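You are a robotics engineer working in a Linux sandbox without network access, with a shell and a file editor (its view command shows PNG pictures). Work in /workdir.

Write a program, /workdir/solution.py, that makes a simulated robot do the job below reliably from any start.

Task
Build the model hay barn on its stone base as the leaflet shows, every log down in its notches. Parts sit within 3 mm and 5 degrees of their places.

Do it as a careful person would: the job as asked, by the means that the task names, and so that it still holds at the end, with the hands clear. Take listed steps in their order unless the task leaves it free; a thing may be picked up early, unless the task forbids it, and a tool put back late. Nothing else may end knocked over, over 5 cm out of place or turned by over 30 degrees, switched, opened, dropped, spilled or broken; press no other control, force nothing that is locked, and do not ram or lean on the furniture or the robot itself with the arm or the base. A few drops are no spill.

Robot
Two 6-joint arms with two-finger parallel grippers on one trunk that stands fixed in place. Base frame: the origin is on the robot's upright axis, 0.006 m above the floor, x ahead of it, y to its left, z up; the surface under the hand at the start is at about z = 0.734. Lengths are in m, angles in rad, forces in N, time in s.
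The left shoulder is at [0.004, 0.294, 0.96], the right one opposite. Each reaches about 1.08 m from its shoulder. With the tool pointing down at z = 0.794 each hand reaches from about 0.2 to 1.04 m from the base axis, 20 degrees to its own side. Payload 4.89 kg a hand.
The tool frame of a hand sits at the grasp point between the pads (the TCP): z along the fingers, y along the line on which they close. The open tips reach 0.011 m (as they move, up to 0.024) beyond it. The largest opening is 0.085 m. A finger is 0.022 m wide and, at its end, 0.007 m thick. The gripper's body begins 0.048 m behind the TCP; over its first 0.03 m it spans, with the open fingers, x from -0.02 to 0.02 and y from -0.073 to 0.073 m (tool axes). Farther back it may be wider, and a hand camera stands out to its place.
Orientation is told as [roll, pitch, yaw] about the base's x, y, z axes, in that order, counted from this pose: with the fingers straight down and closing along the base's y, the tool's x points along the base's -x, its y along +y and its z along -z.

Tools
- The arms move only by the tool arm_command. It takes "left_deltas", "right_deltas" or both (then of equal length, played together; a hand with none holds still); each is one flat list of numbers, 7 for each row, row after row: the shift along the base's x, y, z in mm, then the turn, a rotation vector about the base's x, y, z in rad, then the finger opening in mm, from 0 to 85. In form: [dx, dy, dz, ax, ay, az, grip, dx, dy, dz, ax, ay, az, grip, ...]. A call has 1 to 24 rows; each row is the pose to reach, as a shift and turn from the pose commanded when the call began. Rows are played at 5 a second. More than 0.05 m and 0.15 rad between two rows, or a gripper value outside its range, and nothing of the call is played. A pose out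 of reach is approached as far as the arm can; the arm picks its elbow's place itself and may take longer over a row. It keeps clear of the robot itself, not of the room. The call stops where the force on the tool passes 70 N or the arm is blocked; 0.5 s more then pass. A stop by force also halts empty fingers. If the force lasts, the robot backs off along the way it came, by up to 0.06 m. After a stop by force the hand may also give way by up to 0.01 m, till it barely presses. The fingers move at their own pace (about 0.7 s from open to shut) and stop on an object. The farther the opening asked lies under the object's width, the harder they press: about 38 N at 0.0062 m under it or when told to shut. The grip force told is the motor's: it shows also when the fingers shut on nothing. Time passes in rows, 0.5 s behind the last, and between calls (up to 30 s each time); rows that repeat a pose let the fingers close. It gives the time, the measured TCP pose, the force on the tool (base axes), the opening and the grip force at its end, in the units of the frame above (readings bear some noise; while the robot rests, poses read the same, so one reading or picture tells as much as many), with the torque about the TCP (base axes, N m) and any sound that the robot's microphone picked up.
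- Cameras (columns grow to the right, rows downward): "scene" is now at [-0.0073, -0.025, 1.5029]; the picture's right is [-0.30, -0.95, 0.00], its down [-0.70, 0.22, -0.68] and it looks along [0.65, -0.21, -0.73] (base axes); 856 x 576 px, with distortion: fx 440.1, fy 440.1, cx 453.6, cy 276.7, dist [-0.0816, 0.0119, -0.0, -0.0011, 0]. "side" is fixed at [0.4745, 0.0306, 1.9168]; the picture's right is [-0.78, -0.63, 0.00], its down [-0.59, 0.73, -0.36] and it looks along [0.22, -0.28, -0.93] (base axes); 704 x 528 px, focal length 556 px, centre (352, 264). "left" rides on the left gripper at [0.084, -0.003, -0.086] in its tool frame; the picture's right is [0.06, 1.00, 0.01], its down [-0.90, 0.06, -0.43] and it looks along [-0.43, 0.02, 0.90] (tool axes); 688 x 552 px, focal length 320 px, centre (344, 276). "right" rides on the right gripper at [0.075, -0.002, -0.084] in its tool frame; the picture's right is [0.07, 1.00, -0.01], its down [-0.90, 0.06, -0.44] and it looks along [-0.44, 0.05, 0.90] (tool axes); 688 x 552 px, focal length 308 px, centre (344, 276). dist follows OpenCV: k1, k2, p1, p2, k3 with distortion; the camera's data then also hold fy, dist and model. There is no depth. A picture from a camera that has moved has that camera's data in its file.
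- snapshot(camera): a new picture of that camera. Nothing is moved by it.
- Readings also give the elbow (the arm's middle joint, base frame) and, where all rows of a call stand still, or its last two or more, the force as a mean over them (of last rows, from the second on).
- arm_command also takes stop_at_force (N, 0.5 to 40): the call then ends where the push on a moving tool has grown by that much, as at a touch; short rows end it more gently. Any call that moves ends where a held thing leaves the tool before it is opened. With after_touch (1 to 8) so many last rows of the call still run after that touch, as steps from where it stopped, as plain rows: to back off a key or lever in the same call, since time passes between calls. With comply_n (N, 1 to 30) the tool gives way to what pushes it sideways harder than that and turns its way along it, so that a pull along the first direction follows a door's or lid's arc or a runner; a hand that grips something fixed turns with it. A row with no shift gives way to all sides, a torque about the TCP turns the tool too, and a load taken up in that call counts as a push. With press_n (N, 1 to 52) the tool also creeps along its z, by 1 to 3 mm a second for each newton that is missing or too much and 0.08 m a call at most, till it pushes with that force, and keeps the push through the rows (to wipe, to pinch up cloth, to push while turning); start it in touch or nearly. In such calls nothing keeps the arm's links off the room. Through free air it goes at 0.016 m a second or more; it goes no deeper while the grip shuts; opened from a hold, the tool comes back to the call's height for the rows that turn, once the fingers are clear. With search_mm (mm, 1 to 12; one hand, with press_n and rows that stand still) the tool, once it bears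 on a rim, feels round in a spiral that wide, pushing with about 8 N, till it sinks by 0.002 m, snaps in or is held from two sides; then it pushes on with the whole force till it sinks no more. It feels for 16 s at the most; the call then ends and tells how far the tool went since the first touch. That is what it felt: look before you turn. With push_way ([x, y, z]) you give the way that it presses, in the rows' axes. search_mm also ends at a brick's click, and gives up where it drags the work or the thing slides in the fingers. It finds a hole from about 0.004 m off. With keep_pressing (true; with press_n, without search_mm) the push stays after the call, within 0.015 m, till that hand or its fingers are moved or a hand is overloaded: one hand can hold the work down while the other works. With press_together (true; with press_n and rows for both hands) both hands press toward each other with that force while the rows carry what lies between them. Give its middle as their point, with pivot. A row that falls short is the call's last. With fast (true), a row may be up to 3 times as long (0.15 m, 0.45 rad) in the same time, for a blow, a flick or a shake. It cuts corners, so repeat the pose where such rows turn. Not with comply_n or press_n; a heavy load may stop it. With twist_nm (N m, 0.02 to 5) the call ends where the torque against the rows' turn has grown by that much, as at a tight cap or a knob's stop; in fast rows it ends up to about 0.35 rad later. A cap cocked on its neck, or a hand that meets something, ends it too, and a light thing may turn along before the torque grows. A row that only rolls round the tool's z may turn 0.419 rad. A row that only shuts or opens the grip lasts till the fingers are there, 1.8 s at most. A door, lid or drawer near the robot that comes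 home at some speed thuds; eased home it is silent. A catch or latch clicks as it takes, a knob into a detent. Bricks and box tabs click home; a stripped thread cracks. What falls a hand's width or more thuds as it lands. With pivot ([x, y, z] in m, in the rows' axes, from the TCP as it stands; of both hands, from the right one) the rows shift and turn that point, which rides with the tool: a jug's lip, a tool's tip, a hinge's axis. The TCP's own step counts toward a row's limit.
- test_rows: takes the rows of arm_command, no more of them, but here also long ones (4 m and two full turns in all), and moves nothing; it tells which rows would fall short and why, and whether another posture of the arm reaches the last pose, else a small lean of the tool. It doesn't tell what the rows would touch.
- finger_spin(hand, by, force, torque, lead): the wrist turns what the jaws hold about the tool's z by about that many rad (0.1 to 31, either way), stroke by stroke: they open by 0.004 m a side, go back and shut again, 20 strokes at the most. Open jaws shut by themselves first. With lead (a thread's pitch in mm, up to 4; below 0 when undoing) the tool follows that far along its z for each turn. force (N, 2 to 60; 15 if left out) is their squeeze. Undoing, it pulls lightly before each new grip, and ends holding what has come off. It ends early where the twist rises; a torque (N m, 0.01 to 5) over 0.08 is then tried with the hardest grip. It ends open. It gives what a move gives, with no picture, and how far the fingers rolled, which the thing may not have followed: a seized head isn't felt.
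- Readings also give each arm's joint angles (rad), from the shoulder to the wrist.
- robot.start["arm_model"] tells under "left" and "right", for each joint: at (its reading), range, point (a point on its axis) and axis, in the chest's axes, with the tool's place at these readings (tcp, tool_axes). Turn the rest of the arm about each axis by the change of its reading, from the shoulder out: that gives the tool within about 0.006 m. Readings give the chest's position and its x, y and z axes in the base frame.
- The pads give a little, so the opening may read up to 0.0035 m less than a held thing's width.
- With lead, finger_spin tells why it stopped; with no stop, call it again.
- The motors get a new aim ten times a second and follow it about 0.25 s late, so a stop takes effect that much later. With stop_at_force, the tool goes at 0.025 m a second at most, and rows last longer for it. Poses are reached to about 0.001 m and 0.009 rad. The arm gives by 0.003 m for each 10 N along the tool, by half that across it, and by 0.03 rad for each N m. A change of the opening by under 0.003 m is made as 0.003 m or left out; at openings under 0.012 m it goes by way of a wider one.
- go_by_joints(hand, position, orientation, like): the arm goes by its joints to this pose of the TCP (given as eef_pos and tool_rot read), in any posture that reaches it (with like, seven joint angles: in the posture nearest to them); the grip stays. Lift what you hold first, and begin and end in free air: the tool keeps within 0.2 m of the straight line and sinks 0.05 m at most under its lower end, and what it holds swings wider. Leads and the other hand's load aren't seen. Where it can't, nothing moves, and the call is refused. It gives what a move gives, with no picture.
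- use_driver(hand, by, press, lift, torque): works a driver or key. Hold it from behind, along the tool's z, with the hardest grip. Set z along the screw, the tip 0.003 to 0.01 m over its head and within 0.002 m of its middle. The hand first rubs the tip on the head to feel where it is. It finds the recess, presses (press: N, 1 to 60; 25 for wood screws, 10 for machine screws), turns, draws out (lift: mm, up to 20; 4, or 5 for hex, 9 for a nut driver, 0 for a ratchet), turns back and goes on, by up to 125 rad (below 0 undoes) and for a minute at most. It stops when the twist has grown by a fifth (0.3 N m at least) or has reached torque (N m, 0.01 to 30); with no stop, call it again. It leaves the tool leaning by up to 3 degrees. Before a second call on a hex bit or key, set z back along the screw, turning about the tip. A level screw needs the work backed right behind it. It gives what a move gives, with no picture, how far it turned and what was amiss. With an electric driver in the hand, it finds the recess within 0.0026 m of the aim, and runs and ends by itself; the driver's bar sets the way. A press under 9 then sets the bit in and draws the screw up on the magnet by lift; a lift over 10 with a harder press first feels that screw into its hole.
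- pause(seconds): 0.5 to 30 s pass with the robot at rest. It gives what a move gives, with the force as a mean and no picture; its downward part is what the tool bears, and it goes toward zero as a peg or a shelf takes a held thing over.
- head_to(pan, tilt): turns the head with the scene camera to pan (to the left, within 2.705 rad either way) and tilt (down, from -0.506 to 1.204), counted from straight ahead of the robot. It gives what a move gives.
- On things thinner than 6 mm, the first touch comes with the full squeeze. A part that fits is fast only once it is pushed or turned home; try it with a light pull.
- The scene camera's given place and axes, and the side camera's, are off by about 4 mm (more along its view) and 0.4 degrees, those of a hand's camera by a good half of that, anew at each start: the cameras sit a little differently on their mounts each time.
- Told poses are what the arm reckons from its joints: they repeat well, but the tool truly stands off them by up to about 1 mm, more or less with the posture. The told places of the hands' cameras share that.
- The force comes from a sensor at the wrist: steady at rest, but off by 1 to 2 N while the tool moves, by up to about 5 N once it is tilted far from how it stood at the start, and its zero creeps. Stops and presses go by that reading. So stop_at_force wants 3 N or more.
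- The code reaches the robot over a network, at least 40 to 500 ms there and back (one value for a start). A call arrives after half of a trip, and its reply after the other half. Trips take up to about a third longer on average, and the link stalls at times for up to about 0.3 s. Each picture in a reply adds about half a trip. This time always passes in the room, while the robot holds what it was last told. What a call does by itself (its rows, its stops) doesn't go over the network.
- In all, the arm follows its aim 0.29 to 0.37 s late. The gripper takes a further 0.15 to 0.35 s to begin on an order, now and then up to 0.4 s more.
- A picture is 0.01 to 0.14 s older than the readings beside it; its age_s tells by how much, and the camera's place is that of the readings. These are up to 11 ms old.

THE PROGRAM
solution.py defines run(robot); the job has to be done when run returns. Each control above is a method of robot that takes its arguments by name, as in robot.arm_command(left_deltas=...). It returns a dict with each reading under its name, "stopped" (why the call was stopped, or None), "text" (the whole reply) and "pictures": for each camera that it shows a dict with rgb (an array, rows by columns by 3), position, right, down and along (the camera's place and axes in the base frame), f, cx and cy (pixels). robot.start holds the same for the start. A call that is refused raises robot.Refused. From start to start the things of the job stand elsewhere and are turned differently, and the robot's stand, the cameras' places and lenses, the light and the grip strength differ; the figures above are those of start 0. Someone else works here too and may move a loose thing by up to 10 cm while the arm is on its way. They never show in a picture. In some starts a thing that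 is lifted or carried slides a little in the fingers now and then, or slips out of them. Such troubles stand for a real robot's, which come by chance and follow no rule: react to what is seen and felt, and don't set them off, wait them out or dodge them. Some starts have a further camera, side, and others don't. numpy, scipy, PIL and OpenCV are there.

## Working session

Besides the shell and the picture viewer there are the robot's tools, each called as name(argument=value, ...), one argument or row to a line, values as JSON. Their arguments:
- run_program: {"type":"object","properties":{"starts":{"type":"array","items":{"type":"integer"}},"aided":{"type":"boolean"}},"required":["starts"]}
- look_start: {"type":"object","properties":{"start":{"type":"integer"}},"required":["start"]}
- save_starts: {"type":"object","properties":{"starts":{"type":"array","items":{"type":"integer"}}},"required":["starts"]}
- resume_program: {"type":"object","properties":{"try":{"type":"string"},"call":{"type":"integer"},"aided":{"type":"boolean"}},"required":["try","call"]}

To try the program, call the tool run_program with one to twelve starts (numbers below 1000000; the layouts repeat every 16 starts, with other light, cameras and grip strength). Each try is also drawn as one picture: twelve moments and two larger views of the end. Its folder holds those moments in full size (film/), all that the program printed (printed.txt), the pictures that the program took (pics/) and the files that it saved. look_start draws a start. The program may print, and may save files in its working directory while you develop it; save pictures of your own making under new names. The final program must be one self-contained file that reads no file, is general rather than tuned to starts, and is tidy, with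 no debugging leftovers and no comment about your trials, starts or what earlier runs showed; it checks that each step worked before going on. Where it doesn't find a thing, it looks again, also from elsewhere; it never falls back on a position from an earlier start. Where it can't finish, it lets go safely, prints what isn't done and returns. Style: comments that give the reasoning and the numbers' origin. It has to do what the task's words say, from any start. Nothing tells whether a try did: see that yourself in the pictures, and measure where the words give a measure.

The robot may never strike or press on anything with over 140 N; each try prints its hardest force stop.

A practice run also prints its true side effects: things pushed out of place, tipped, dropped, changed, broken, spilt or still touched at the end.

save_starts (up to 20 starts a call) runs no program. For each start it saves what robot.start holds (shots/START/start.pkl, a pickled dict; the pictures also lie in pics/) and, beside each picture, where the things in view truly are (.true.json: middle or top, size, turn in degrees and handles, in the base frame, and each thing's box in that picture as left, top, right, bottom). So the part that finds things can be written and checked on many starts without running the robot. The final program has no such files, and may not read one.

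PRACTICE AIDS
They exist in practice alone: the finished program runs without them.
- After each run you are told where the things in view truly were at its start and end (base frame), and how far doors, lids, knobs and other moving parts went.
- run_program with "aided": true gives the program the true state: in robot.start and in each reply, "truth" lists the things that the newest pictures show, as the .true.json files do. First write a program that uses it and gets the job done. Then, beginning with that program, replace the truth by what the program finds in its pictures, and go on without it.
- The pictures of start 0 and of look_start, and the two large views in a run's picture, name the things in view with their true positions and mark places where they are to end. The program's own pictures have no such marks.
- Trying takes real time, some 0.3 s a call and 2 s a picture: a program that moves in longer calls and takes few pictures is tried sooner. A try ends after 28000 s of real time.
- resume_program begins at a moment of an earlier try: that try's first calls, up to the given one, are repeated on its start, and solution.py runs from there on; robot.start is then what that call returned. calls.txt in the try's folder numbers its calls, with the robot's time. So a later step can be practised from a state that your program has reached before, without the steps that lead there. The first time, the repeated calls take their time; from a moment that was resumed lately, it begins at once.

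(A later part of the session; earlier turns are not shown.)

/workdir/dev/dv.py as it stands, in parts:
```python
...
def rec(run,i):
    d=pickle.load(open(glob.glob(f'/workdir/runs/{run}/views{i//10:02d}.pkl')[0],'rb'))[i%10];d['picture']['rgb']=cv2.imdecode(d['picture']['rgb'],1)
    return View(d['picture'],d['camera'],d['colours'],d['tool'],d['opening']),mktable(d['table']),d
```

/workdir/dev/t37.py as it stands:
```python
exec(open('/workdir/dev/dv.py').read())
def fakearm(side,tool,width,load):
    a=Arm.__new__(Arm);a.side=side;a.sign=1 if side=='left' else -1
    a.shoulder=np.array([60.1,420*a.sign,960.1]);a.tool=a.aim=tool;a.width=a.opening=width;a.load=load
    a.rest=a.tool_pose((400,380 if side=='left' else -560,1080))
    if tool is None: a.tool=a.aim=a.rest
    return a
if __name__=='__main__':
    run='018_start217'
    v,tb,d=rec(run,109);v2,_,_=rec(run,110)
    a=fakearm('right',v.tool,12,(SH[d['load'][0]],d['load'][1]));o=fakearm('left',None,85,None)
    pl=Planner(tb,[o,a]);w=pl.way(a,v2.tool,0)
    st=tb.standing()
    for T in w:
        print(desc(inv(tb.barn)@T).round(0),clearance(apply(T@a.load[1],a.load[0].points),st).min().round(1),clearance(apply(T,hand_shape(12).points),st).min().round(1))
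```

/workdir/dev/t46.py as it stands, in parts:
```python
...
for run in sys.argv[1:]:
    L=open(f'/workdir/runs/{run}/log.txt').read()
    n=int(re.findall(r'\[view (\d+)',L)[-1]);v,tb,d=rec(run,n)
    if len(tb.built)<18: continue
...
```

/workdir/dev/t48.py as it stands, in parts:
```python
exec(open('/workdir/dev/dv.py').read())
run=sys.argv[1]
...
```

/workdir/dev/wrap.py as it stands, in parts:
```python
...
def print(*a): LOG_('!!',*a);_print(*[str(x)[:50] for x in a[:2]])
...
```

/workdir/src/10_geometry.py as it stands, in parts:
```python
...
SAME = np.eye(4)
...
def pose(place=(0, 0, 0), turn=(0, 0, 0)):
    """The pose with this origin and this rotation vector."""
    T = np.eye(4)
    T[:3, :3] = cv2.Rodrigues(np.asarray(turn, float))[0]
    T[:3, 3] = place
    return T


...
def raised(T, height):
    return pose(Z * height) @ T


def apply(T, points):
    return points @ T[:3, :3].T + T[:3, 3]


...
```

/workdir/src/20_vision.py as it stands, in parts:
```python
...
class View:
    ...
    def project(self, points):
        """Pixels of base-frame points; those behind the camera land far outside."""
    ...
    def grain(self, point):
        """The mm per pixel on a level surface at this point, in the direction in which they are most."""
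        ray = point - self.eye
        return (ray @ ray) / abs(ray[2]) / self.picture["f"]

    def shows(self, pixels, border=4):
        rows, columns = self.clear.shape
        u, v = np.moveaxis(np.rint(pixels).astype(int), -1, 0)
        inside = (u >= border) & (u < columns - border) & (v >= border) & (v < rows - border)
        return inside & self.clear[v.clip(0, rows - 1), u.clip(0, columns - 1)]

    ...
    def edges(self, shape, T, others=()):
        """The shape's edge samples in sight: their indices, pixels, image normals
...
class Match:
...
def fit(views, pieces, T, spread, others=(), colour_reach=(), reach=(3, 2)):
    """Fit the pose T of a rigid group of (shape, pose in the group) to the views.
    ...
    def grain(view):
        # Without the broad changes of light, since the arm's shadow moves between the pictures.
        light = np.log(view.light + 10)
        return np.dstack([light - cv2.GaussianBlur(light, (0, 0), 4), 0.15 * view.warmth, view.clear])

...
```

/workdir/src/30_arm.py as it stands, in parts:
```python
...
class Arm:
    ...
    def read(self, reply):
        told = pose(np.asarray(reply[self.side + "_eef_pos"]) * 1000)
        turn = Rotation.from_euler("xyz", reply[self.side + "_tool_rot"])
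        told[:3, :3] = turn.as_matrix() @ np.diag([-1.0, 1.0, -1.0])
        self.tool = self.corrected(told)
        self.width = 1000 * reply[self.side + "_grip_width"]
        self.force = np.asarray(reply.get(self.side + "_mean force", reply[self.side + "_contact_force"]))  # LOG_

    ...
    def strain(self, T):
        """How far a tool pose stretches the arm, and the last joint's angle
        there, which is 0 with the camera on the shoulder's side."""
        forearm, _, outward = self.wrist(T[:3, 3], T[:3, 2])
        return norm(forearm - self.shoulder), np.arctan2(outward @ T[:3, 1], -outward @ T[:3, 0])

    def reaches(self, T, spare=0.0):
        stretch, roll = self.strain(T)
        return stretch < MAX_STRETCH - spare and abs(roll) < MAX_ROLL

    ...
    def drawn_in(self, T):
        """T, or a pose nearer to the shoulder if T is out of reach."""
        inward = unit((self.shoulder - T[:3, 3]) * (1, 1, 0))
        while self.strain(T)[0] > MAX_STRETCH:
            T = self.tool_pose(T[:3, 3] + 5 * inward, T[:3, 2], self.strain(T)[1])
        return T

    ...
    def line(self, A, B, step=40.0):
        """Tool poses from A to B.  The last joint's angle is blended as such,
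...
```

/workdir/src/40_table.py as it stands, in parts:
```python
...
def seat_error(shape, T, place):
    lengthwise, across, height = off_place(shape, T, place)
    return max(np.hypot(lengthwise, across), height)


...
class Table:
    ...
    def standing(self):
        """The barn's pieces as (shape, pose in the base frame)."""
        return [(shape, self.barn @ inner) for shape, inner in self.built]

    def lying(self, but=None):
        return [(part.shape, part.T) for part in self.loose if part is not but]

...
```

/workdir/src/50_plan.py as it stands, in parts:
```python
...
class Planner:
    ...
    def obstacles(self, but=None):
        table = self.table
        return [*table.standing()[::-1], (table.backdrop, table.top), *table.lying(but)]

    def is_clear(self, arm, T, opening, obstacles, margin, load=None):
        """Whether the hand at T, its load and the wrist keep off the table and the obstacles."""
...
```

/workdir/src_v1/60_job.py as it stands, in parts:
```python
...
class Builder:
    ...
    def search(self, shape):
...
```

```bash
cd /workdir; cat > dev/t49.py <<'E'
import sys
args=sys.argv[1:];sys.argv=sys.argv[:1]
exec(open('/workdir/dev/t43.py').read().split('n=0;tt')[0])
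for arg in args:
    run,i=arg.split(':');i=int(i);_,tb,d=rec(run,i);_,_,e=rec(run,i+1)
    load=d['load'] and (SH[d['load'][0]],d['load'][1])
    a=fakearm(d['side'],d['tool'],d['opening'],load);o=fakearm('left' if d['side']=='right' else 'right',None,85,None)
    pl=Planner(tb,[o,a]);T=a.aim;opening=12
    print(a.strain(T))
    def open_above(P): return [pl.is_clear(a, a.drawn_in(raised(P, lift)), opening, tb.standing(), 8, a.load) for lift in range(12, 110, 12)]
    print(open_above(T))
    for dist in (10,20,30):
        out = pose(tb.barn[:3, :3] @ -Y * dist) @ T
        print(dist,a.strain(out),a.reaches(out),open_above(out),[pl.is_clear(a, P, opening, pl.obstacles(), 0, a.load) for P in a.line(T, out, 8)])
E
OMP_NUM_THREADS=1 python dev/t49.py 032_start451:138
```

```text
(np.float64(782.742076265896), np.float64(1.5663441227488522))
[False, False, False, True, True, True, True, True, True]
10 (np.float64(792.4114759303922), np.float64(1.565231241721618)) True [False, False, False, True, True, True, True, True, True] [True, True]
20 (np.float64(802.0884205665757), np.float64(1.5641430639707992)) True [False, False, False, True, True, True, True, True, True] [True, True, True]
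30 (np.float64(811.77265860401), np.float64(1.5630787843889216)) False [True, False, False, True, True, True, True, True, True] [True, True, True, True]
```

```bash
cd /workdir; cat > dev/t50.py <<'E'
exec(open('/workdir/dev/dv.py').read())
import re
for run in sys.argv[1:]:
    if not os.path.exists(f'/workdir/runs/{run}/log.txt'): continue
    last=None
    for l in open(f'/workdir/runs/{run}/log.txt'):
        m=re.search(r'\[view (\d+)',l)
        if m: last=int(m.group(1))
        if l.startswith('studied'):
            try: R=[rec(run,i) for i in range(last-4,last+2)]
            except Exception as e: continue
            views=[r[0] for r in R[:5]];tb=R[5][1]
            if len(tb.built)<2 or len(tb.built)!=len(R[4][1].built): continue
            if not views[0].shows(views[0].project(tb.barn[:3,3])): continue
            st=tb.standing();out=''
            for i in range(max(1,len(st)-4),len(st)):
                sh,T0=st[i];o=st[:i]+st[i+1:]+tb.lying()
                T,s=fit(views[1:],[(sh,SAME)],T0,(3,3,3,.03,.03,.03),o,reach=(6,3,2))
                n=sum(len(v.edges(sh,T,o)[0]) for v in views[1:])
                m=apply(T,sh.middle)-apply(T0,sh.middle)
                out+=' | %d%s s%.2f n%d e%.1f m%.1f'%(i,sh.name[0],s,n,seat_error(sh,T,T0),norm(m))
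            print(run[:3]+run[9:],last,'g%.1f'%views[0].grain(tb.barn[:3,3]),out,flush=True)
E
cd runs; A=$(ls -d 032* 031*); B=$(ls -d 028* 027* 026* 025*); cd ..; (OMP_NUM_THREADS=1 python dev/t50.py $A > /tmp/a.txt 2>&1 &  OMP_NUM_THREADS=1 python dev/t50.py $B > /tmp/b.txt 2>&1; wait); cat /tmp/a.txt /tmp/b.txt
```

```text
031439 95 g1.9  | 9s s0.87 n392 e1.1 m1.1 | 10s s0.89 n172 e1.1 m0.7 | 11l s0.87 n546 e0.8 m1.0 | 12l s0.79 n383 e1.0 m1.1
031439 102 g1.8  | 9s s0.84 n393 e0.7 m0.7 | 10s s0.89 n194 e1.3 m0.7 | 11l s0.88 n450 e1.2 m1.1 | 12l s0.79 n431 e1.3 m1.3
031439 118 g1.6  | 10s s0.88 n291 e1.0 m0.8 | 11l s0.86 n515 e1.2 m0.9 | 12l s0.78 n464 e0.8 m0.4 | 13g s0.87 n857 e1.5 m1.0
031439 143 g2.0  | 11l s0.85 n280 e1.9 m2.0 | 12l s0.82 n260 e1.1 m1.0 | 13g s0.90 n890 e2.0 m1.5 | 14g s0.91 n379 e1.8 m1.2
031441 68 g2.1  | 4l s0.86 n257 e1.8 m0.8 | 5s s0.96 n417 e1.0 m0.8 | 6s s0.00 n0 e0.0 m0.0 | 7l s0.89 n274 e0.6 m0.6
031443 30 g1.2  | 1s s0.92 n476 e1.0 m1.0
031443 40 g1.2  | 1s s0.87 n608 e1.1 m1.1 | 2s s0.93 n146 e1.2 m1.2
031469 81 g2.4  | 9s s0.00 n0 e0.0 m0.0 | 10s s0.95 n174 e1.5 m1.1 | 11l s0.85 n68 e2.0 m1.4 | 12l s0.79 n140 e1.9 m1.5
032444 44 g1.3  | 1s s0.86 n154 e4.4 m2.8 | 2s s0.92 n456 e1.2 m1.1 | 3l s0.90 n633 e1.4 m1.2 | 4l s0.85 n595 e2.5 m1.3
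032444 63 g1.3  | 4l s0.90 n277 e1.0 m0.9 | 5s s0.91 n419 e0.8 m0.9 | 6s s0.90 n421 e0.7 m0.8 | 7l s0.89 n685 e0.9 m0.4
032444 80 g1.3  | 6s s0.77 n172 e2.1 m1.8 | 7l s0.86 n569 e2.0 m1.6 | 8l s0.89 n535 e2.4 m1.9 | 9s s0.86 n563 e1.1 m1.0
032444 100 g1.3  | 9s s0.88 n461 e2.2 m1.4 | 10s s0.85 n204 e3.2 m3.3 | 11l s0.90 n623 e2.8 m2.0 | 12l s0.91 n559 e3.7 m2.9
032444 111 g2.2  | 10s s0.93 n132 e2.8 m2.1 | 11l s0.85 n126 e3.3 m3.2 | 12l s0.95 n157 e3.4 m3.3 | 13g s0.93 n519 e2.9 m2.3
032444 136 g1.8  | 13g s0.93 n421 e2.0 m1.7 | 14g s0.00 n0 e0.0 m0.0 | 15l s0.87 n168 e1.6 m1.6 | 16r s0.80 n181 e5.8 m3.5
032445 45 g1.1  | 1s s0.85 n445 e1.8 m2.0 | 2s s0.93 n364 e2.2 m2.0 | 3l s0.92 n464 e1.5 m1.6 | 4l s0.85 n542 e2.1 m1.5
032445 69 g1.1  | 5s s0.85 n383 e2.0 m1.8 | 6s s0.92 n358 e1.7 m1.9 | 7l s0.91 n530 e1.8 m1.4 | 8l s0.85 n572 e1.6 m1.6
032445 81 g1.2  | 6s s0.87 n462 e2.6 m2.7 | 7l s0.90 n646 e2.5 m2.3 | 8l s0.91 n551 e2.2 m2.3 | 9s s0.88 n492 e2.7 m2.7
032445 116 g1.1  | 12l s0.89 n445 e1.8 m1.7 | 13g s0.90 n586 e2.3 m1.4 | 14g s0.85 n891 e2.5 m1.3 | 15l s0.90 n582 e2.0 m1.8
032445 133 g1.2  | 12l s0.00 n0 e0.0 m0.0 | 13g s0.90 n400 e2.6 m1.8 | 14g s0.97 n449 e2.8 m1.9 | 15l s0.89 n643 e2.1 m1.8
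032446 51 g1.3  | 1s s0.90 n420 e1.0 m0.9 | 2s s0.86 n370 e1.0 m0.8 | 3l s0.92 n549 e1.5 m1.2 | 4l s0.86 n612 e1.2 m1.1
032446 74 g1.3  | 5s s0.86 n425 e1.4 m1.4 | 6s s0.89 n445 e1.4 m1.3 | 7l s0.93 n680 e1.4 m1.1 | 8l s0.96 n611 e0.9 m0.7
032446 91 g1.3  | 6s s0.91 n100 e2.4 m2.0 | 7l s0.95 n601 e1.3 m0.9 | 8l s0.92 n545 e0.9 m0.5 | 9s s0.91 n454 e1.4 m1.3
032446 116 g1.4  | 8l s0.84 n226 e2.1 m1.8 | 9s s0.88 n485 e1.6 m1.5 | 10s s0.92 n439 e2.2 m2.0 | 11l s0.93 n620 e1.4 m1.2
032446 131 g1.4  | 10s s0.82 n144 e1.4 m0.7 | 11l s0.88 n528 e1.1 m1.0 | 12l s0.85 n495 e0.5 m0.3 | 13g s0.95 n897 e2.3 m1.0
032446 157 g1.4  | 13g s0.92 n208 e1.4 m1.3 | 14g s0.94 n203 e1.1 m0.8 | 15l s0.92 n579 e0.6 m0.5 | 16r s0.76 n739 e0.7 m0.6
032448 43 g1.3  | 1s s0.80 n398 e1.8 m1.2 | 2s s0.86 n483 e1.3 m1.0 | 3l s0.87 n521 e1.5 m0.8 | 4l s0.78 n529 e1.5 m0.7
032448 74 g1.5  | 6s s0.93 n410 e2.1 m2.1 | 7l s0.90 n649 e1.4 m1.1 | 8l s0.81 n598 e1.0 m0.8 | 9s s0.84 n572 e0.9 m0.5
032448 94 g1.3  | 8l s0.66 n150 e3.3 m3.1 | 9s s0.78 n385 e1.3 m0.7 | 10s s0.84 n502 e1.1 m0.8 | 11l s0.84 n676 e1.3 m1.3
032448 114 g1.3  | 10s s0.76 n89 e2.9 m2.3 | 11l s0.86 n527 e1.4 m0.7 | 12l s0.85 n393 e1.2 m0.9 | 13g s0.95 n936 e0.5 m0.4
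032449 47 g1.5  | 1s s0.87 n291 e1.4 m1.4 | 2s s0.95 n418 e1.0 m0.9 | 3l s0.90 n485 e1.4 m1.2 | 4l s0.91 n474 e0.9 m0.6
032449 67 g1.5  | 4l s0.88 n246 e3.6 m3.0 | 5s s0.90 n482 e0.9 m0.7 | 6s s0.91 n451 e0.7 m0.6 | 7l s0.92 n647 e1.2 m1.0
032449 96 g1.3  | 6s s0.85 n428 e1.1 m0.9 | 7l s0.80 n438 e1.5 m1.3 | 8l s0.81 n575 e1.2 m1.1 | 9s s0.91 n436 e2.1 m1.9
032449 111 g1.5  | 8l s0.74 n134 e1.8 m1.2 | 9s s0.90 n377 e1.8 m1.6 | 10s s0.93 n442 e1.1 m1.0 | 11l s0.85 n657 e1.5 m1.6
032449 127 g1.4  | 10s s0.73 n51 e1.8 m1.0 | 11l s0.91 n439 e1.2 m0.7 | 12l s0.91 n430 e1.4 m1.0 | 13g s0.93 n729 e0.9 m0.6
032449 148 g1.3  | 12l s0.77 n272 e2.2 m1.4 | 13g s0.92 n810 e2.2 m2.1 | 14g s0.92 n707 e1.3 m0.9 | 15l s0.81 n552 e1.8 m1.3
032450 42 g1.2  | 1s s0.89 n413 e0.8 m0.7 | 2s s0.82 n432 e0.9 m0.8 | 3l s0.85 n581 e1.0 m0.9 | 4l s0.87 n507 e1.1 m0.7
032450 65 g1.2  | 5s s0.88 n431 e1.1 m1.0 | 6s s0.81 n358 e1.6 m1.0 | 7l s0.90 n515 e1.6 m1.4 | 8l s0.84 n545 e1.2 m1.0
032450 71 g1.4  | 5s s0.90 n434 e0.7 m0.5 | 6s s0.78 n252 e2.5 m2.4 | 7l s0.90 n517 e1.3 m0.7 | 8l s0.94 n505 e1.6 m1.0
032450 81 g1.5  | 6s s0.87 n350 e1.0 m0.8 | 7l s0.94 n502 e1.4 m0.6 | 8l s0.93 n550 e1.4 m0.8 | 9s s0.88 n516 e0.9 m0.9
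032450 88 g1.6  | 6s s0.91 n410 e1.0 m0.9 | 7l s0.95 n496 e1.0 m0.8 | 8l s0.92 n542 e1.0 m0.4 | 9s s0.90 n507 e0.5 m0.3
032450 94 g1.5  | 6s s0.86 n384 e1.2 m1.1 | 7l s0.93 n545 e1.2 m0.5 | 8l s0.92 n559 e1.1 m0.3 | 9s s0.84 n500 e1.6 m1.7
032450 100 g1.6  | 6s s0.90 n395 e1.8 m1.4 | 7l s0.94 n576 e1.3 m1.1 | 8l s0.93 n562 e0.9 m0.4 | 9s s0.91 n490 e1.1 m1.3
032450 106 g1.7  | 6s s0.90 n399 e0.9 m0.8 | 7l s0.96 n555 e1.1 m0.5 | 8l s0.96 n520 e1.3 m0.8 | 9s s0.92 n468 e0.7 m0.3
032450 112 g1.6  | 6s s0.87 n420 e1.5 m1.5 | 7l s0.94 n579 e1.0 m0.7 | 8l s0.93 n558 e1.0 m0.5 | 9s s0.88 n470 e1.0 m0.7
032450 118 g1.7  | 6s s0.91 n405 e0.9 m0.9 | 7l s0.95 n596 e1.1 m0.4 | 8l s0.94 n509 e1.6 m1.2 | 9s s0.90 n445 e0.6 m0.2
032450 124 g1.9  | 6s s0.89 n397 e0.9 m0.9 | 7l s0.96 n582 e1.1 m0.5 | 8l s0.96 n470 e1.3 m0.6 | 9s s0.92 n443 e1.3 m1.2
032450 130 g1.7  | 6s s0.88 n398 e1.0 m1.0 | 7l s0.93 n568 e1.2 m1.2 | 8l s0.94 n491 e0.7 m0.5 | 9s s0.87 n408 e1.1 m1.1
032450 136 g1.9  | 6s s0.92 n409 e1.2 m1.1 | 7l s0.94 n591 e1.3 m0.6 | 8l s0.94 n439 e0.9 m0.6 | 9s s0.93 n399 e0.8 m0.7
032450 142 g1.7  | 6s s0.88 n406 e0.8 m0.8 | 7l s0.93 n569 e1.0 m0.6 | 8l s0.93 n490 e0.8 m0.3 | 9s s0.86 n420 e0.8 m0.7
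032450 148 g1.9  | 6s s0.91 n407 e1.1 m1.0 | 7l s0.96 n591 e1.4 m0.8 | 8l s0.96 n436 e0.8 m0.5 | 9s s0.91 n404 e0.8 m0.7
032450 154 g1.7  | 6s s0.85 n412 e1.1 m1.0 | 7l s0.93 n568 e1.0 m0.5 | 8l s0.93 n496 e1.1 m0.5 | 9s s0.85 n418 e0.8 m0.7
032450 160 g1.9  | 6s s0.89 n399 e0.9 m0.9 | 7l s0.96 n586 e1.2 m1.0 | 8l s0.92 n439 e0.7 m0.3 | 9s s0.91 n411 e0.7 m0.5
032450 166 g1.7  | 6s s0.87 n405 e0.8 m0.9 | 7l s0.93 n567 e1.3 m1.2 | 8l s0.94 n490 e0.6 m0.4 | 9s s0.87 n417 e0.9 m0.8
032450 172 g1.9  | 6s s0.92 n411 e1.2 m1.1 | 7l s0.96 n586 e1.1 m0.5 | 8l s0.96 n429 e1.1 m0.5 | 9s s0.90 n401 e0.6 m0.4
032450 178 g1.7  | 6s s0.87 n406 e0.9 m1.0 | 7l s0.93 n570 e1.2 m0.6 | 8l s0.93 n496 e1.4 m0.8 | 9s s0.87 n414 e0.6 m0.5
032450 184 g1.9  | 6s s0.90 n402 e1.0 m0.9 | 7l s0.96 n589 e1.1 m0.7 | 8l s0.93 n436 e0.6 m0.3 | 9s s0.87 n398 e0.8 m0.8
032450 191 g1.4  | 6s s0.78 n278 e1.7 m1.5 | 7l s0.89 n507 e1.2 m0.8 | 8l s0.90 n537 e1.2 m0.7 | 9s s0.91 n485 e1.1 m0.9
032450 205 g2.3  | 8l s0.96 n368 e1.2 m1.4 | 9s s0.96 n239 e1.5 m1.1 | 10s s0.90 n197 e1.4 m1.0 | 11l s0.00 n0 e0.0 m0.0
032450 216 g1.4  | 9s s0.90 n400 e1.2 m0.8 | 10s s0.91 n444 e1.2 m1.0 | 11l s0.87 n606 e1.6 m0.6 | 12l s0.89 n589 e0.9 m0.7
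032450 232 g1.7  | 10s s0.98 n187 e2.0 m0.4 | 11l s0.92 n420 e1.0 m0.6 | 12l s0.89 n521 e0.8 m0.6 | 13g s0.93 n900 e0.8 m0.4
032450 249 g1.3  | 11l s0.85 n467 e0.9 m0.5 | 12l s0.88 n524 e1.2 m0.9 | 13g s0.95 n662 e0.9 m0.7 | 14g s0.95 n759 e1.6 m1.4
032450 265 g1.3  | 13g s0.92 n191 e1.7 m1.4 | 14g s0.91 n239 e1.3 m0.4 | 15l s0.88 n656 e1.4 m0.9 | 16r s0.76 n757 e1.4 m0.7
032451 51 g1.3  | 3l s0.83 n511 e1.1 m0.7 | 4l s0.88 n539 e1.1 m1.1 | 5s s0.86 n502 e1.5 m1.3 | 6s s0.90 n483 e1.0 m0.9
032451 63 g1.2  | 4l s0.71 n131 e8.3 m5.6 | 5s s0.92 n368 e2.4 m2.0 | 6s s0.88 n513 e1.6 m1.1 | 7l s0.88 n735 e2.1 m1.5
032451 83 g1.2  | 7l s0.89 n587 e0.7 m0.3 | 8l s0.88 n607 e1.4 m0.9 | 9s s0.88 n549 e1.1 m0.6 | 10s s0.92 n493 e0.7 m0.6
032451 99 g1.2  | 8l s0.90 n569 e1.0 m0.7 | 9s s0.89 n500 e0.7 m0.4 | 10s s0.94 n447 e0.9 m0.9 | 11l s0.85 n561 e1.2 m0.9
032451 114 g1.2  | 10s s0.90 n160 e2.3 m1.0 | 11l s0.87 n468 e1.7 m1.1 | 12l s0.87 n413 e0.9 m0.9 | 13g s0.95 n910 e1.0 m0.8
032451 136 g1.1  | 12l s0.89 n501 e1.6 m0.8 | 13g s0.94 n827 e1.6 m0.8 | 14g s0.94 n768 e1.2 m1.0 | 15l s0.87 n770 e1.4 m0.9
032451 157 g1.2  | 12l s0.80 n303 e2.3 m1.4 | 13g s0.92 n873 e3.3 m2.8 | 14g s0.94 n854 e5.9 m5.0 | 15l s0.89 n674 e6.2 m3.7
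032451 178 g1.2  | 12l s0.86 n284 e2.3 m1.6 | 13g s0.94 n863 e2.2 m1.9 | 14g s0.94 n727 e2.0 m1.5 | 15l s0.91 n613 e2.3 m1.9
032452 44 g1.1  | 1s s0.92 n377 e1.3 m1.2 | 2s s0.85 n321 e1.2 m1.0 | 3l s0.91 n610 e1.2 m0.7 | 4l s0.86 n529 e0.8 m0.7
032452 68 g1.2  | 4l s0.56 n123 e2.8 m2.5 | 5s s0.86 n434 e2.1 m1.8 | 6s s0.90 n424 e1.5 m1.4 | 7l s0.90 n661 e1.2 m1.1
032452 87 g1.1  | 6s s0.64 n79 e1.5 m0.4 | 7l s0.94 n485 e0.9 m0.7 | 8l s0.88 n541 e0.8 m0.4 | 9s s0.85 n216 e1.2 m1.0
032452 103 g1.2  | 8l s0.91 n594 e0.5 m0.4 | 9s s0.82 n454 e0.6 m0.5 | 10s s0.91 n377 e1.3 m1.3 | 11l s0.87 n653 e1.0 m0.7
032452 122 g1.1  | 10s s0.83 n461 e1.5 m0.9 | 11l s0.90 n503 e0.3 m0.3 | 12l s0.86 n525 e1.3 m1.3 | 13g s0.86 n573 e1.8 m1.3
032452 137 g1.2  | 12l s0.82 n419 e1.1 m1.0 | 13g s0.90 n794 e0.8 m0.6 | 14g s0.94 n547 e1.8 m1.4 | 15l s0.92 n650 e1.2 m0.7
025405 50 g1.3  | 1s s0.89 n536 e0.8 m0.3 | 2s s0.88 n556 e0.5 m0.5
025405 61 g1.3  | 1s s0.90 n464 e1.2 m0.9 | 2s s0.81 n461 e1.2 m1.0 | 3l s0.80 n719 e0.9 m0.7
025405 124 g1.8  | 11l s0.84 n342 e2.0 m1.3 | 12l s0.83 n462 e1.3 m1.0 | 13g s0.90 n913 e1.2 m0.8 | 14g s0.89 n500 e1.5 m1.6
025405 150 g2.4  | 13g s0.98 n355 e0.4 m0.4 | 14g s0.00 n0 e0.0 m0.0 | 15l s0.86 n62 e2.9 m1.6 | 16r s0.81 n91 e2.2 m2.1
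025406 69 g1.6  | 3l s0.92 n518 e1.6 m1.3 | 4l s0.89 n493 e1.0 m0.8 | 5s s0.93 n489 e1.3 m1.1 | 6s s0.95 n341 e1.4 m1.2
026407 81 g1.2  | 10s s0.85 n361 e0.9 m1.0 | 11l s0.93 n529 e0.3 m0.1 | 12l s0.90 n439 e1.3 m0.9 | 13g s0.95 n627 e1.1 m1.0
026407 92 g1.4  | 11l s0.92 n251 e0.8 m0.9 | 12l s0.88 n278 e0.7 m0.4 | 13g s0.00 n10 e0.0 m0.0 | 14g s0.94 n812 e1.1 m0.8
026408 71 g1.7  | 5s s0.92 n469 e1.2 m0.7 | 6s s0.91 n428 e2.2 m1.5 | 7l s0.90 n534 e0.8 m0.7 | 8l s0.94 n636 e1.2 m1.3
026408 90 g1.4  | 7l s0.89 n569 e1.4 m1.3 | 8l s0.82 n527 e1.1 m1.4 | 9s s0.88 n597 e1.6 m1.6 | 10s s0.93 n499 e0.9 m0.9
026408 129 g1.5  | 10s s0.94 n325 e2.0 m2.0 | 11l s0.88 n562 e1.9 m1.3 | 12l s0.87 n584 e1.6 m1.3 | 13g s0.95 n900 e0.8 m0.8
026409 51 g1.1  | 2s s0.76 n400 e1.0 m0.9 | 3l s0.88 n469 e1.0 m0.9 | 4l s0.90 n503 e1.1 m0.6 | 5s s0.87 n541 e0.7 m0.4
026409 77 g1.1  | 6s s0.78 n122 e4.7 m4.4 | 7l s0.89 n544 e1.4 m1.1 | 8l s0.92 n605 e1.5 m0.8 | 9s s0.86 n556 e1.1 m0.5
026409 92 g1.2  | 8l s0.88 n575 e1.9 m1.1 | 9s s0.90 n475 e1.9 m1.0 | 10s s0.92 n439 e2.5 m1.8 | 11l s0.88 n601 e3.0 m2.7
026409 99 g1.2  | 8l s0.86 n486 e1.7 m1.1 | 9s s0.79 n438 e2.3 m1.8 | 10s s0.91 n448 e2.5 m2.2 | 11l s0.90 n547 e2.8 m2.4
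026409 116 g1.1  | 8l s0.83 n171 e2.5 m2.2 | 9s s0.86 n460 e1.8 m0.8 | 10s s0.90 n432 e2.8 m2.4 | 11l s0.93 n602 e3.4 m2.6
026410 38 g1.8  | 1s s0.89 n464 e2.1 m2.2 | 2s s0.92 n604 e0.7 m0.6
026411 52 g1.3  | 2s s0.89 n190 e1.9 m1.5 | 3l s0.91 n632 e1.4 m1.1 | 4l s0.91 n493 e0.6 m0.6 | 5s s0.92 n388 e0.8 m0.5
026411 59 g1.3  | 2s s0.90 n214 e1.2 m1.3 | 3l s0.91 n559 e0.6 m0.6 | 4l s0.87 n530 e0.9 m0.9 | 5s s0.91 n479 e0.4 m0.4
026411 70 g1.2  | 3l s0.87 n553 e0.6 m0.4 | 4l s0.88 n547 e0.6 m0.5 | 5s s0.88 n481 e0.9 m0.8 | 6s s0.86 n598 e0.8 m0.8
026411 77 g1.2  | 3l s0.91 n584 e1.4 m0.8 | 4l s0.91 n540 e0.8 m0.6 | 5s s0.92 n479 e1.6 m1.2 | 6s s0.88 n594 e0.7 m0.8
026411 84 g1.2  | 3l s0.84 n76 e4.1 m3.7 | 4l s0.89 n537 e0.6 m0.5 | 5s s0.83 n445 e1.6 m1.0 | 6s s0.86 n530 e1.5 m1.0
026411 123 g1.9  | 10s s0.81 n67 e1.8 m1.5 | 11l s0.92 n499 e1.2 m0.8 | 12l s0.93 n529 e0.5 m0.5 | 13g s0.94 n825 e1.2 m1.1
026411 130 g1.1  | 10s s0.92 n81 e1.6 m1.6 | 11l s0.94 n541 e1.5 m1.0 | 12l s0.94 n471 e1.9 m1.1 | 13g s0.93 n534 e1.0 m0.8
026412 44 g1.1  | 1s s0.70 n182 e3.1 m1.8 | 2s s0.84 n450 e0.8 m0.7 | 3l s0.81 n622 e1.6 m1.1 | 4l s0.73 n577 e1.3 m1.4
026412 54 g1.2  | 1s s0.86 n440 e0.8 m0.3 | 2s s0.86 n454 e1.1 m0.9 | 3l s0.87 n699 e1.1 m1.0 | 4l s0.75 n610 e0.8 m0.8
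026412 59 g1.5  | 1s s0.84 n375 e1.1 m1.2 | 2s s0.88 n418 e0.8 m0.7 | 3l s0.88 n614 e1.3 m0.8 | 4l s0.84 n584 e1.1 m0.9
026412 87 g1.1  | 6s s0.70 n117 e7.0 m6.5 | 7l s0.84 n609 e0.6 m0.4 | 8l s0.75 n626 e1.6 m1.2 | 9s s0.76 n530 e1.2 m0.9
026412 106 g1.4  | 8l s0.86 n484 e1.4 m1.4 | 9s s0.81 n217 e2.1 m1.4 | 10s s0.88 n219 e1.1 m0.9 | 11l s1.00 n30 e0.4 m0.4
026412 142 g2.2  | 13g s0.96 n613 e0.9 m0.6 | 14g s0.95 n205 e2.7 m1.9 | 15l s0.85 n391 e0.8 m0.8 | 16r s0.83 n400 e1.3 m1.0
026414 50 g1.2  | 1s s0.85 n460 e2.3 m1.5 | 2s s0.92 n389 e1.0 m0.9 | 3l s0.91 n508 e1.2 m1.0
026414 72 g2.6  | 4l s0.93 n527 e0.7 m0.7 | 5s s0.82 n386 e0.8 m0.8 | 6s s0.86 n250 e0.6 m0.5 | 7l s0.87 n232 e1.6 m1.4
026414 87 g1.7  | 6s s0.97 n99 e2.2 m2.0 | 7l s0.96 n392 e1.1 m0.8 | 8l s0.95 n235 e0.4 m0.2 | 9s s0.90 n475 e1.0 m0.6
026414 94 g1.3  | 6s s0.83 n404 e1.2 m1.0 | 7l s0.88 n559 e0.6 m0.4 | 8l s0.88 n563 e0.7 m0.6 | 9s s0.88 n494 e0.9 m0.4
026414 133 g1.4  | 8l s0.96 n389 e1.3 m1.3 | 9s s0.86 n541 e1.1 m0.9 | 10s s0.92 n130 e1.3 m1.4 | 11l s0.91 n404 e1.1 m1.2
026414 144 g1.9  | 9s s0.82 n380 e0.8 m0.8 | 10s s0.87 n435 e1.3 m1.1 | 11l s0.88 n575 e1.4 m1.2 | 12l s0.90 n575 e1.2 m1.0
026414 158 g2.7  | 11l s0.81 n129 e1.2 m0.9 | 12l s0.90 n454 e1.8 m0.8 | 13g s0.91 n625 e1.2 m1.1 | 14g s0.94 n223 e0.5 m0.2
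026414 164 g2.8  | 11l s0.85 n213 e2.1 m2.0 | 12l s0.92 n469 e1.6 m1.3 | 13g s0.91 n749 e1.1 m1.0 | 14g s0.94 n302 e0.9 m0.9
026414 170 g2.9  | 11l s0.82 n320 e0.5 m0.4 | 12l s0.90 n509 e1.2 m0.6 | 13g s0.94 n729 e1.2 m1.1 | 14g s0.93 n447 e0.4 m0.4
026415 40 g1.1  | 1s s0.89 n462 e1.1 m0.5 | 2s s0.87 n429 e1.0 m0.4 | 3l s0.87 n705 e1.1 m0.7
026415 51 g1.4  | 1s s0.88 n430 e0.6 m0.3 | 2s s0.91 n460 e0.4 m0.3 | 3l s0.88 n702 e0.6 m0.4 | 4l s0.83 n599 e1.2 m1.4
026415 86 g1.2  | 6s s0.90 n373 e1.7 m1.5 | 7l s0.93 n615 e1.0 m0.7 | 8l s0.81 n588 e1.0 m0.6 | 9s s0.86 n564 e0.9 m0.8
026415 98 g1.2  | 7l s0.91 n541 e0.9 m0.6 | 8l s0.90 n564 e0.8 m0.5 | 9s s0.91 n529 e1.0 m0.7 | 10s s0.92 n502 e1.0 m0.7
026415 113 g1.2  | 9s s0.87 n501 e1.0 m1.0 | 10s s0.84 n449 e1.1 m1.0 | 11l s0.84 n608 e0.7 m0.5 | 12l s0.88 n721 e1.5 m1.6
026415 141 g1.3  | 11l s0.81 n439 e1.3 m1.2 | 12l s0.88 n473 e0.7 m0.7 | 13g s0.95 n952 e0.5 m0.5 | 14g s0.95 n899 e0.6 m0.7
027413 81 g1.3  | 8l s0.74 n252 e3.4 m0.8 | 9s s0.92 n395 e1.5 m0.5 | 10s s0.81 n426 e1.0 m0.7 | 11l s0.91 n606 e0.8 m0.8
027413 87 g1.3  | 8l s0.80 n251 e6.4 m3.7 | 9s s0.91 n392 e1.6 m1.1 | 10s s0.84 n428 e1.0 m0.8 | 11l s0.94 n607 e0.7 m0.7
027413 93 g1.3  | 8l s0.81 n250 e8.0 m4.8 | 9s s0.92 n401 e0.8 m0.6 | 10s s0.82 n428 e0.9 m0.3 | 11l s0.93 n612 e1.1 m1.1
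027413 99 g1.3  | 8l s0.82 n250 e6.0 m3.1 | 9s s0.92 n388 e1.2 m1.1 | 10s s0.83 n423 e0.9 m0.4 | 11l s0.91 n602 e0.8 m0.7
027413 106 g1.3  | 8l s0.76 n233 e2.0 m0.8 | 9s s0.93 n385 e1.7 m1.6 | 10s s0.82 n422 e1.0 m0.5 | 11l s0.92 n601 e0.7 m0.7
027413 112 g1.3  | 8l s0.81 n244 e6.3 m3.8 | 9s s0.94 n394 e1.0 m0.4 | 10s s0.82 n414 e0.9 m0.6 | 11l s0.93 n609 e0.6 m0.6
027413 150 g1.3  | 13g s0.94 n255 e0.8 m0.7 | 14g s0.93 n242 e0.7 m0.6 | 15l s0.89 n670 e0.5 m0.5 | 16r s0.81 n753 e0.7 m0.7
027416 70 g1.1  | 8l s0.68 n136 e2.5 m2.8 | 9s s0.87 n428 e1.5 m1.0 | 10s s0.89 n462 e0.8 m0.8 | 11l s0.89 n704 e0.7 m0.7
027416 85 g1.1  | 10s s0.93 n56 e1.8 m1.4 | 11l s0.92 n453 e0.9 m0.8 | 12l s0.91 n624 e0.7 m0.6 | 13g s0.96 n583 e0.4 m0.4
027416 100 g1.2  | 11l s0.90 n549 e0.6 m0.4 | 12l s0.90 n294 e0.9 m0.9 | 13g s0.95 n785 e0.8 m0.6 | 14g s0.95 n861 e0.6 m0.5
027416 111 g1.1  | 12l s0.77 n226 e2.7 m1.7 | 13g s0.93 n444 e1.4 m1.2 | 14g s0.96 n560 e1.4 m1.6 | 15l s0.92 n689 e1.0 m0.9
027416 122 g1.3  | 13g s0.93 n450 e1.3 m0.7 | 14g s0.95 n507 e0.9 m0.9 | 15l s0.91 n294 e0.8 m0.5 | 16r s0.97 n60 e2.2 m2.0
027416 128 g1.1  | 13g s0.97 n419 e1.3 m0.8 | 14g s0.95 n551 e1.1 m1.0 | 15l s0.90 n318 e0.9 m0.6 | 16r s0.96 n138 e1.6 m1.2
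027417 41 g1.2  | 1s s0.93 n462 e1.0 m0.6 | 2s s0.92 n484 e1.2 m0.9 | 3l s0.88 n721 e0.7 m0.5
027417 96 g1.2  | 8l s0.85 n545 e0.6 m0.3 | 9s s0.92 n464 e0.8 m0.6 | 10s s0.91 n334 e1.0 m0.8 | 11l s0.85 n440 e1.2 m1.0
027417 117 g1.2  | 10s s0.76 n88 e3.4 m2.0 | 11l s0.86 n667 e0.6 m0.7 | 12l s0.86 n522 e0.5 m0.4 | 13g s0.95 n919 e0.8 m0.5
027417 135 g1.1  | 11l s0.89 n504 e0.7 m0.6 | 12l s0.88 n412 e0.7 m0.6 | 13g s0.94 n852 e0.5 m0.5 | 14g s0.94 n865 e0.7 m0.7
027417 146 g1.2  | 12l s0.85 n293 e1.2 m1.3 | 13g s0.95 n871 e1.8 m0.9 | 14g s0.93 n691 e0.9 m0.7 | 15l s0.86 n641 e1.0 m0.6
027417 157 g1.1  | 13g s0.92 n205 e1.6 m0.5 | 14g s0.86 n148 e2.2 m1.1 | 15l s0.91 n769 e0.8 m0.6 | 16r s0.76 n611 e1.0 m0.9
027418 83 g1.3  | 8l s0.91 n569 e1.8 m1.7 | 9s s0.92 n438 e1.4 m1.4 | 10s s0.89 n506 e1.4 m1.3 | 11l s0.94 n590 e1.3 m1.3
027418 89 g1.7  | 8l s0.91 n431 e2.5 m2.5 | 9s s0.92 n256 e3.3 m3.1 | 10s s0.88 n434 e2.8 m2.6 | 11l s0.94 n390 e2.9 m2.5
027418 104 g1.7  | 10s s0.82 n39 e1.3 m1.2 | 11l s0.93 n417 e1.4 m1.5 | 12l s0.93 n195 e0.8 m1.0 | 13g s0.94 n162 e1.1 m1.1
027418 129 g1.2  | 12l s0.83 n493 e3.3 m3.2 | 13g s0.74 n775 e2.6 m2.1 | 14g s0.89 n826 e3.4 m3.1 | 15l s0.91 n625 e3.1 m2.9
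027418 141 g1.2  | 12l s0.86 n122 e2.9 m2.9 | 13g s0.00 n0 e0.0 m0.0 | 14g s0.60 n429 e3.2 m2.2 | 15l s0.77 n312 e1.0 m0.9
027418 152 g1.2  | 13g s0.84 n436 e2.5 m2.2 | 14g s0.95 n587 e3.1 m3.0 | 15l s0.89 n556 e3.1 m3.2 | 16r s0.68 n644 e0.9 m0.4
027418 169 g1.2  | 11l s0.49 n293 e2.0 m1.3 | 12l s0.50 n282 e2.7 m2.7 | 13g s0.00 n0 e0.0 m0.0 | 14g s0.38 n872 e1.6 m1.1
027418 181 g1.2  | 11l s0.53 n478 e1.3 m0.3 | 12l s0.57 n504 e2.5 m2.6 | 13g s0.48 n854 e2.6 m1.9 | 14g s0.46 n784 e3.4 m3.4
027418 191 g1.2  | 11l s0.50 n296 e1.8 m0.9 | 12l s0.46 n258 e3.4 m2.8 | 13g s0.00 n0 e0.0 m0.0 | 14g s0.34 n865 e2.1 m1.7
027418 203 g1.2  | 11l s0.51 n483 e1.7 m0.6 | 12l s0.57 n511 e2.3 m2.2 | 13g s0.47 n853 e2.2 m1.6 | 14g s0.49 n871 e4.0 m1.8
027418 213 g1.2  | 11l s0.49 n289 e2.8 m3.0 | 12l s0.51 n269 e3.1 m3.2 | 13g s0.00 n0 e0.0 m0.0 | 14g s0.38 n829 e1.7 m1.2
027419 28 g1.5  | 1s s0.95 n485 e0.3 m0.3
027419 79 g1.2  | 9s s0.89 n457 e0.6 m0.5 | 10s s0.90 n448 e1.3 m1.1 | 11l s0.92 n624 e1.1 m0.9 | 12l s0.86 n743 e1.3 m0.8
027419 90 g1.7  | 10s s0.82 n165 e2.2 m0.9 | 11l s0.81 n360 e1.5 m1.1 | 12l s0.79 n597 e1.9 m1.6 | 13g s0.90 n884 e1.5 m0.4
027419 120 g1.3  | 13g s0.86 n252 e1.9 m1.4 | 14g s0.89 n207 e2.6 m1.4 | 15l s0.86 n443 e1.5 m1.1 | 16r s0.86 n555 e1.1 m0.6
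027419 126 g1.3  | 13g s0.93 n265 e2.2 m1.7 | 14g s0.95 n308 e1.6 m0.9 | 15l s0.88 n465 e1.2 m1.1 | 16r s0.86 n546 e1.5 m0.9
027419 133 g1.3  | 13g s0.96 n158 e2.7 m2.3 | 14g s0.94 n141 e2.1 m1.0 | 15l s0.93 n509 e1.6 m1.3 | 16r s0.88 n552 e1.4 m1.0
027419 140 g1.3  | 13g s0.95 n169 e2.2 m1.6 | 14g s0.97 n149 e2.3 m0.8 | 15l s0.93 n509 e1.5 m1.2 | 16r s0.88 n553 e1.2 m0.6
027420 78 g1.3  | 8l s0.91 n582 e0.8 m0.7 | 9s s0.86 n504 e1.0 m0.6 | 10s s0.88 n471 e2.4 m1.8 | 11l s0.89 n595 e0.3 m0.3
027420 85 g1.6  | 8l s0.90 n492 e0.8 m0.6 | 9s s0.84 n452 e1.7 m1.9 | 10s s0.86 n399 e1.4 m1.9 | 11l s0.91 n640 e0.6 m0.5
027420 101 g1.3  | 10s s0.85 n445 e1.5 m1.2 | 11l s0.88 n634 e0.9 m0.7 | 12l s0.85 n559 e1.4 m1.0 | 13g s0.93 n768 e1.5 m1.1
027420 118 g1.3  | 11l s0.86 n458 e0.8 m0.5 | 12l s0.82 n487 e1.2 m0.7 | 13g s0.91 n703 e1.1 m0.8 | 14g s0.94 n703 e0.7 m0.4
027420 129 g1.4  | 12l s0.67 n33 e2.4 m1.5 | 13g s0.93 n433 e1.4 m1.1 | 14g s0.95 n453 e1.5 m1.0 | 15l s0.84 n627 e0.6 m0.5
027421 83 g1.4  | 9s s0.91 n363 e0.9 m1.2 | 10s s0.86 n451 e1.0 m0.8 | 11l s0.85 n760 e0.6 m0.4 | 12l s0.85 n496 e0.6 m0.5
027421 104 g3.0  | 10s s0.71 n69 e4.8 m3.7 | 11l s0.86 n379 e2.6 m2.3 | 12l s0.65 n198 e1.6 m0.9 | 13g s0.92 n365 e2.4 m2.2
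027421 112 g3.4  | 10s s0.86 n52 e2.4 m2.1 | 11l s0.73 n362 e1.9 m1.8 | 12l s0.74 n113 e2.3 m1.6 | 13g s0.95 n104 e2.1 m1.8
027421 125 g1.1  | 10s s0.80 n138 e1.7 m0.7 | 11l s0.82 n507 e2.6 m1.8 | 12l s0.88 n410 e2.2 m1.8 | 13g s0.94 n1008 e2.2 m1.7
027421 136 g1.2  | 11l s0.85 n521 e1.3 m1.2 | 12l s0.88 n458 e1.5 m1.3 | 13g s0.96 n927 e1.5 m1.4 | 14g s0.96 n912 e0.9 m1.0
027421 151 g1.4  | 11l s0.88 n138 e1.6 m1.4 | 12l s0.89 n331 e1.1 m1.2 | 13g s0.95 n146 e2.0 m1.5 | 14g s0.95 n658 e0.9 m0.8
027421 157 g1.4  | 11l s0.83 n300 e2.3 m2.2 | 12l s0.88 n373 e2.0 m1.9 | 13g s0.96 n130 e2.5 m2.3 | 14g s0.94 n869 e1.1 m1.3
027421 177 g2.3  | 13g s0.97 n200 e0.7 m0.6 | 14g s0.00 n0 e0.0 m0.0 | 15l s0.00 n12 e0.0 m0.0 | 16r s1.00 n16 e0.7 m0.5
027422 57 g1.9  | 4l s0.85 n463 e1.5 m1.7 | 5s s0.90 n179 e1.4 m1.3 | 6s s0.83 n451 e1.2 m0.7 | 7l s0.84 n258 e1.0 m1.0
027422 88 g1.1  | 9s s0.86 n427 e0.5 m0.3 | 10s s0.89 n478 e0.6 m0.5 | 11l s0.86 n641 e0.6 m0.4 | 12l s0.89 n740 e0.8 m0.8
027422 99 g1.1  | 10s s0.86 n46 e1.5 m1.2 | 11l s0.88 n475 e1.1 m1.1 | 12l s0.85 n579 e0.9 m0.8 | 13g s0.93 n866 e0.4 m0.2
027422 118 g1.0  | 12l s0.92 n472 e0.6 m0.6 | 13g s0.96 n841 e0.6 m0.6 | 14g s0.95 n671 e0.6 m0.3 | 15l s0.87 n776 e0.9 m1.0
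028426 42 g1.5  | 1s s0.88 n467 e1.2 m0.8 | 2s s0.91 n324 e1.4 m1.5 | 3l s0.96 n529 e0.9 m0.6
028426 96 g1.7  | 11l s0.97 n162 e1.5 m1.3 | 12l s0.00 n0 e0.0 m0.0 | 13g s0.00 n13 e0.0 m0.0 | 14g s0.81 n257 e2.4 m1.2
028427 34 g1.4  | 1s s0.88 n569 e1.0 m0.7 | 2s s0.92 n242 e1.1 m1.4
028427 40 g1.6  | 1s s0.85 n612 e1.1 m0.9 | 2s s0.88 n307 e1.4 m1.6
028428 96 g2.1  | 13g s0.93 n553 e1.0 m0.6 | 14g s0.93 n43 e1.1 m0.2 | 15l s0.76 n253 e0.7 m0.6 | 16r s0.78 n300 e1.6 m1.0
```

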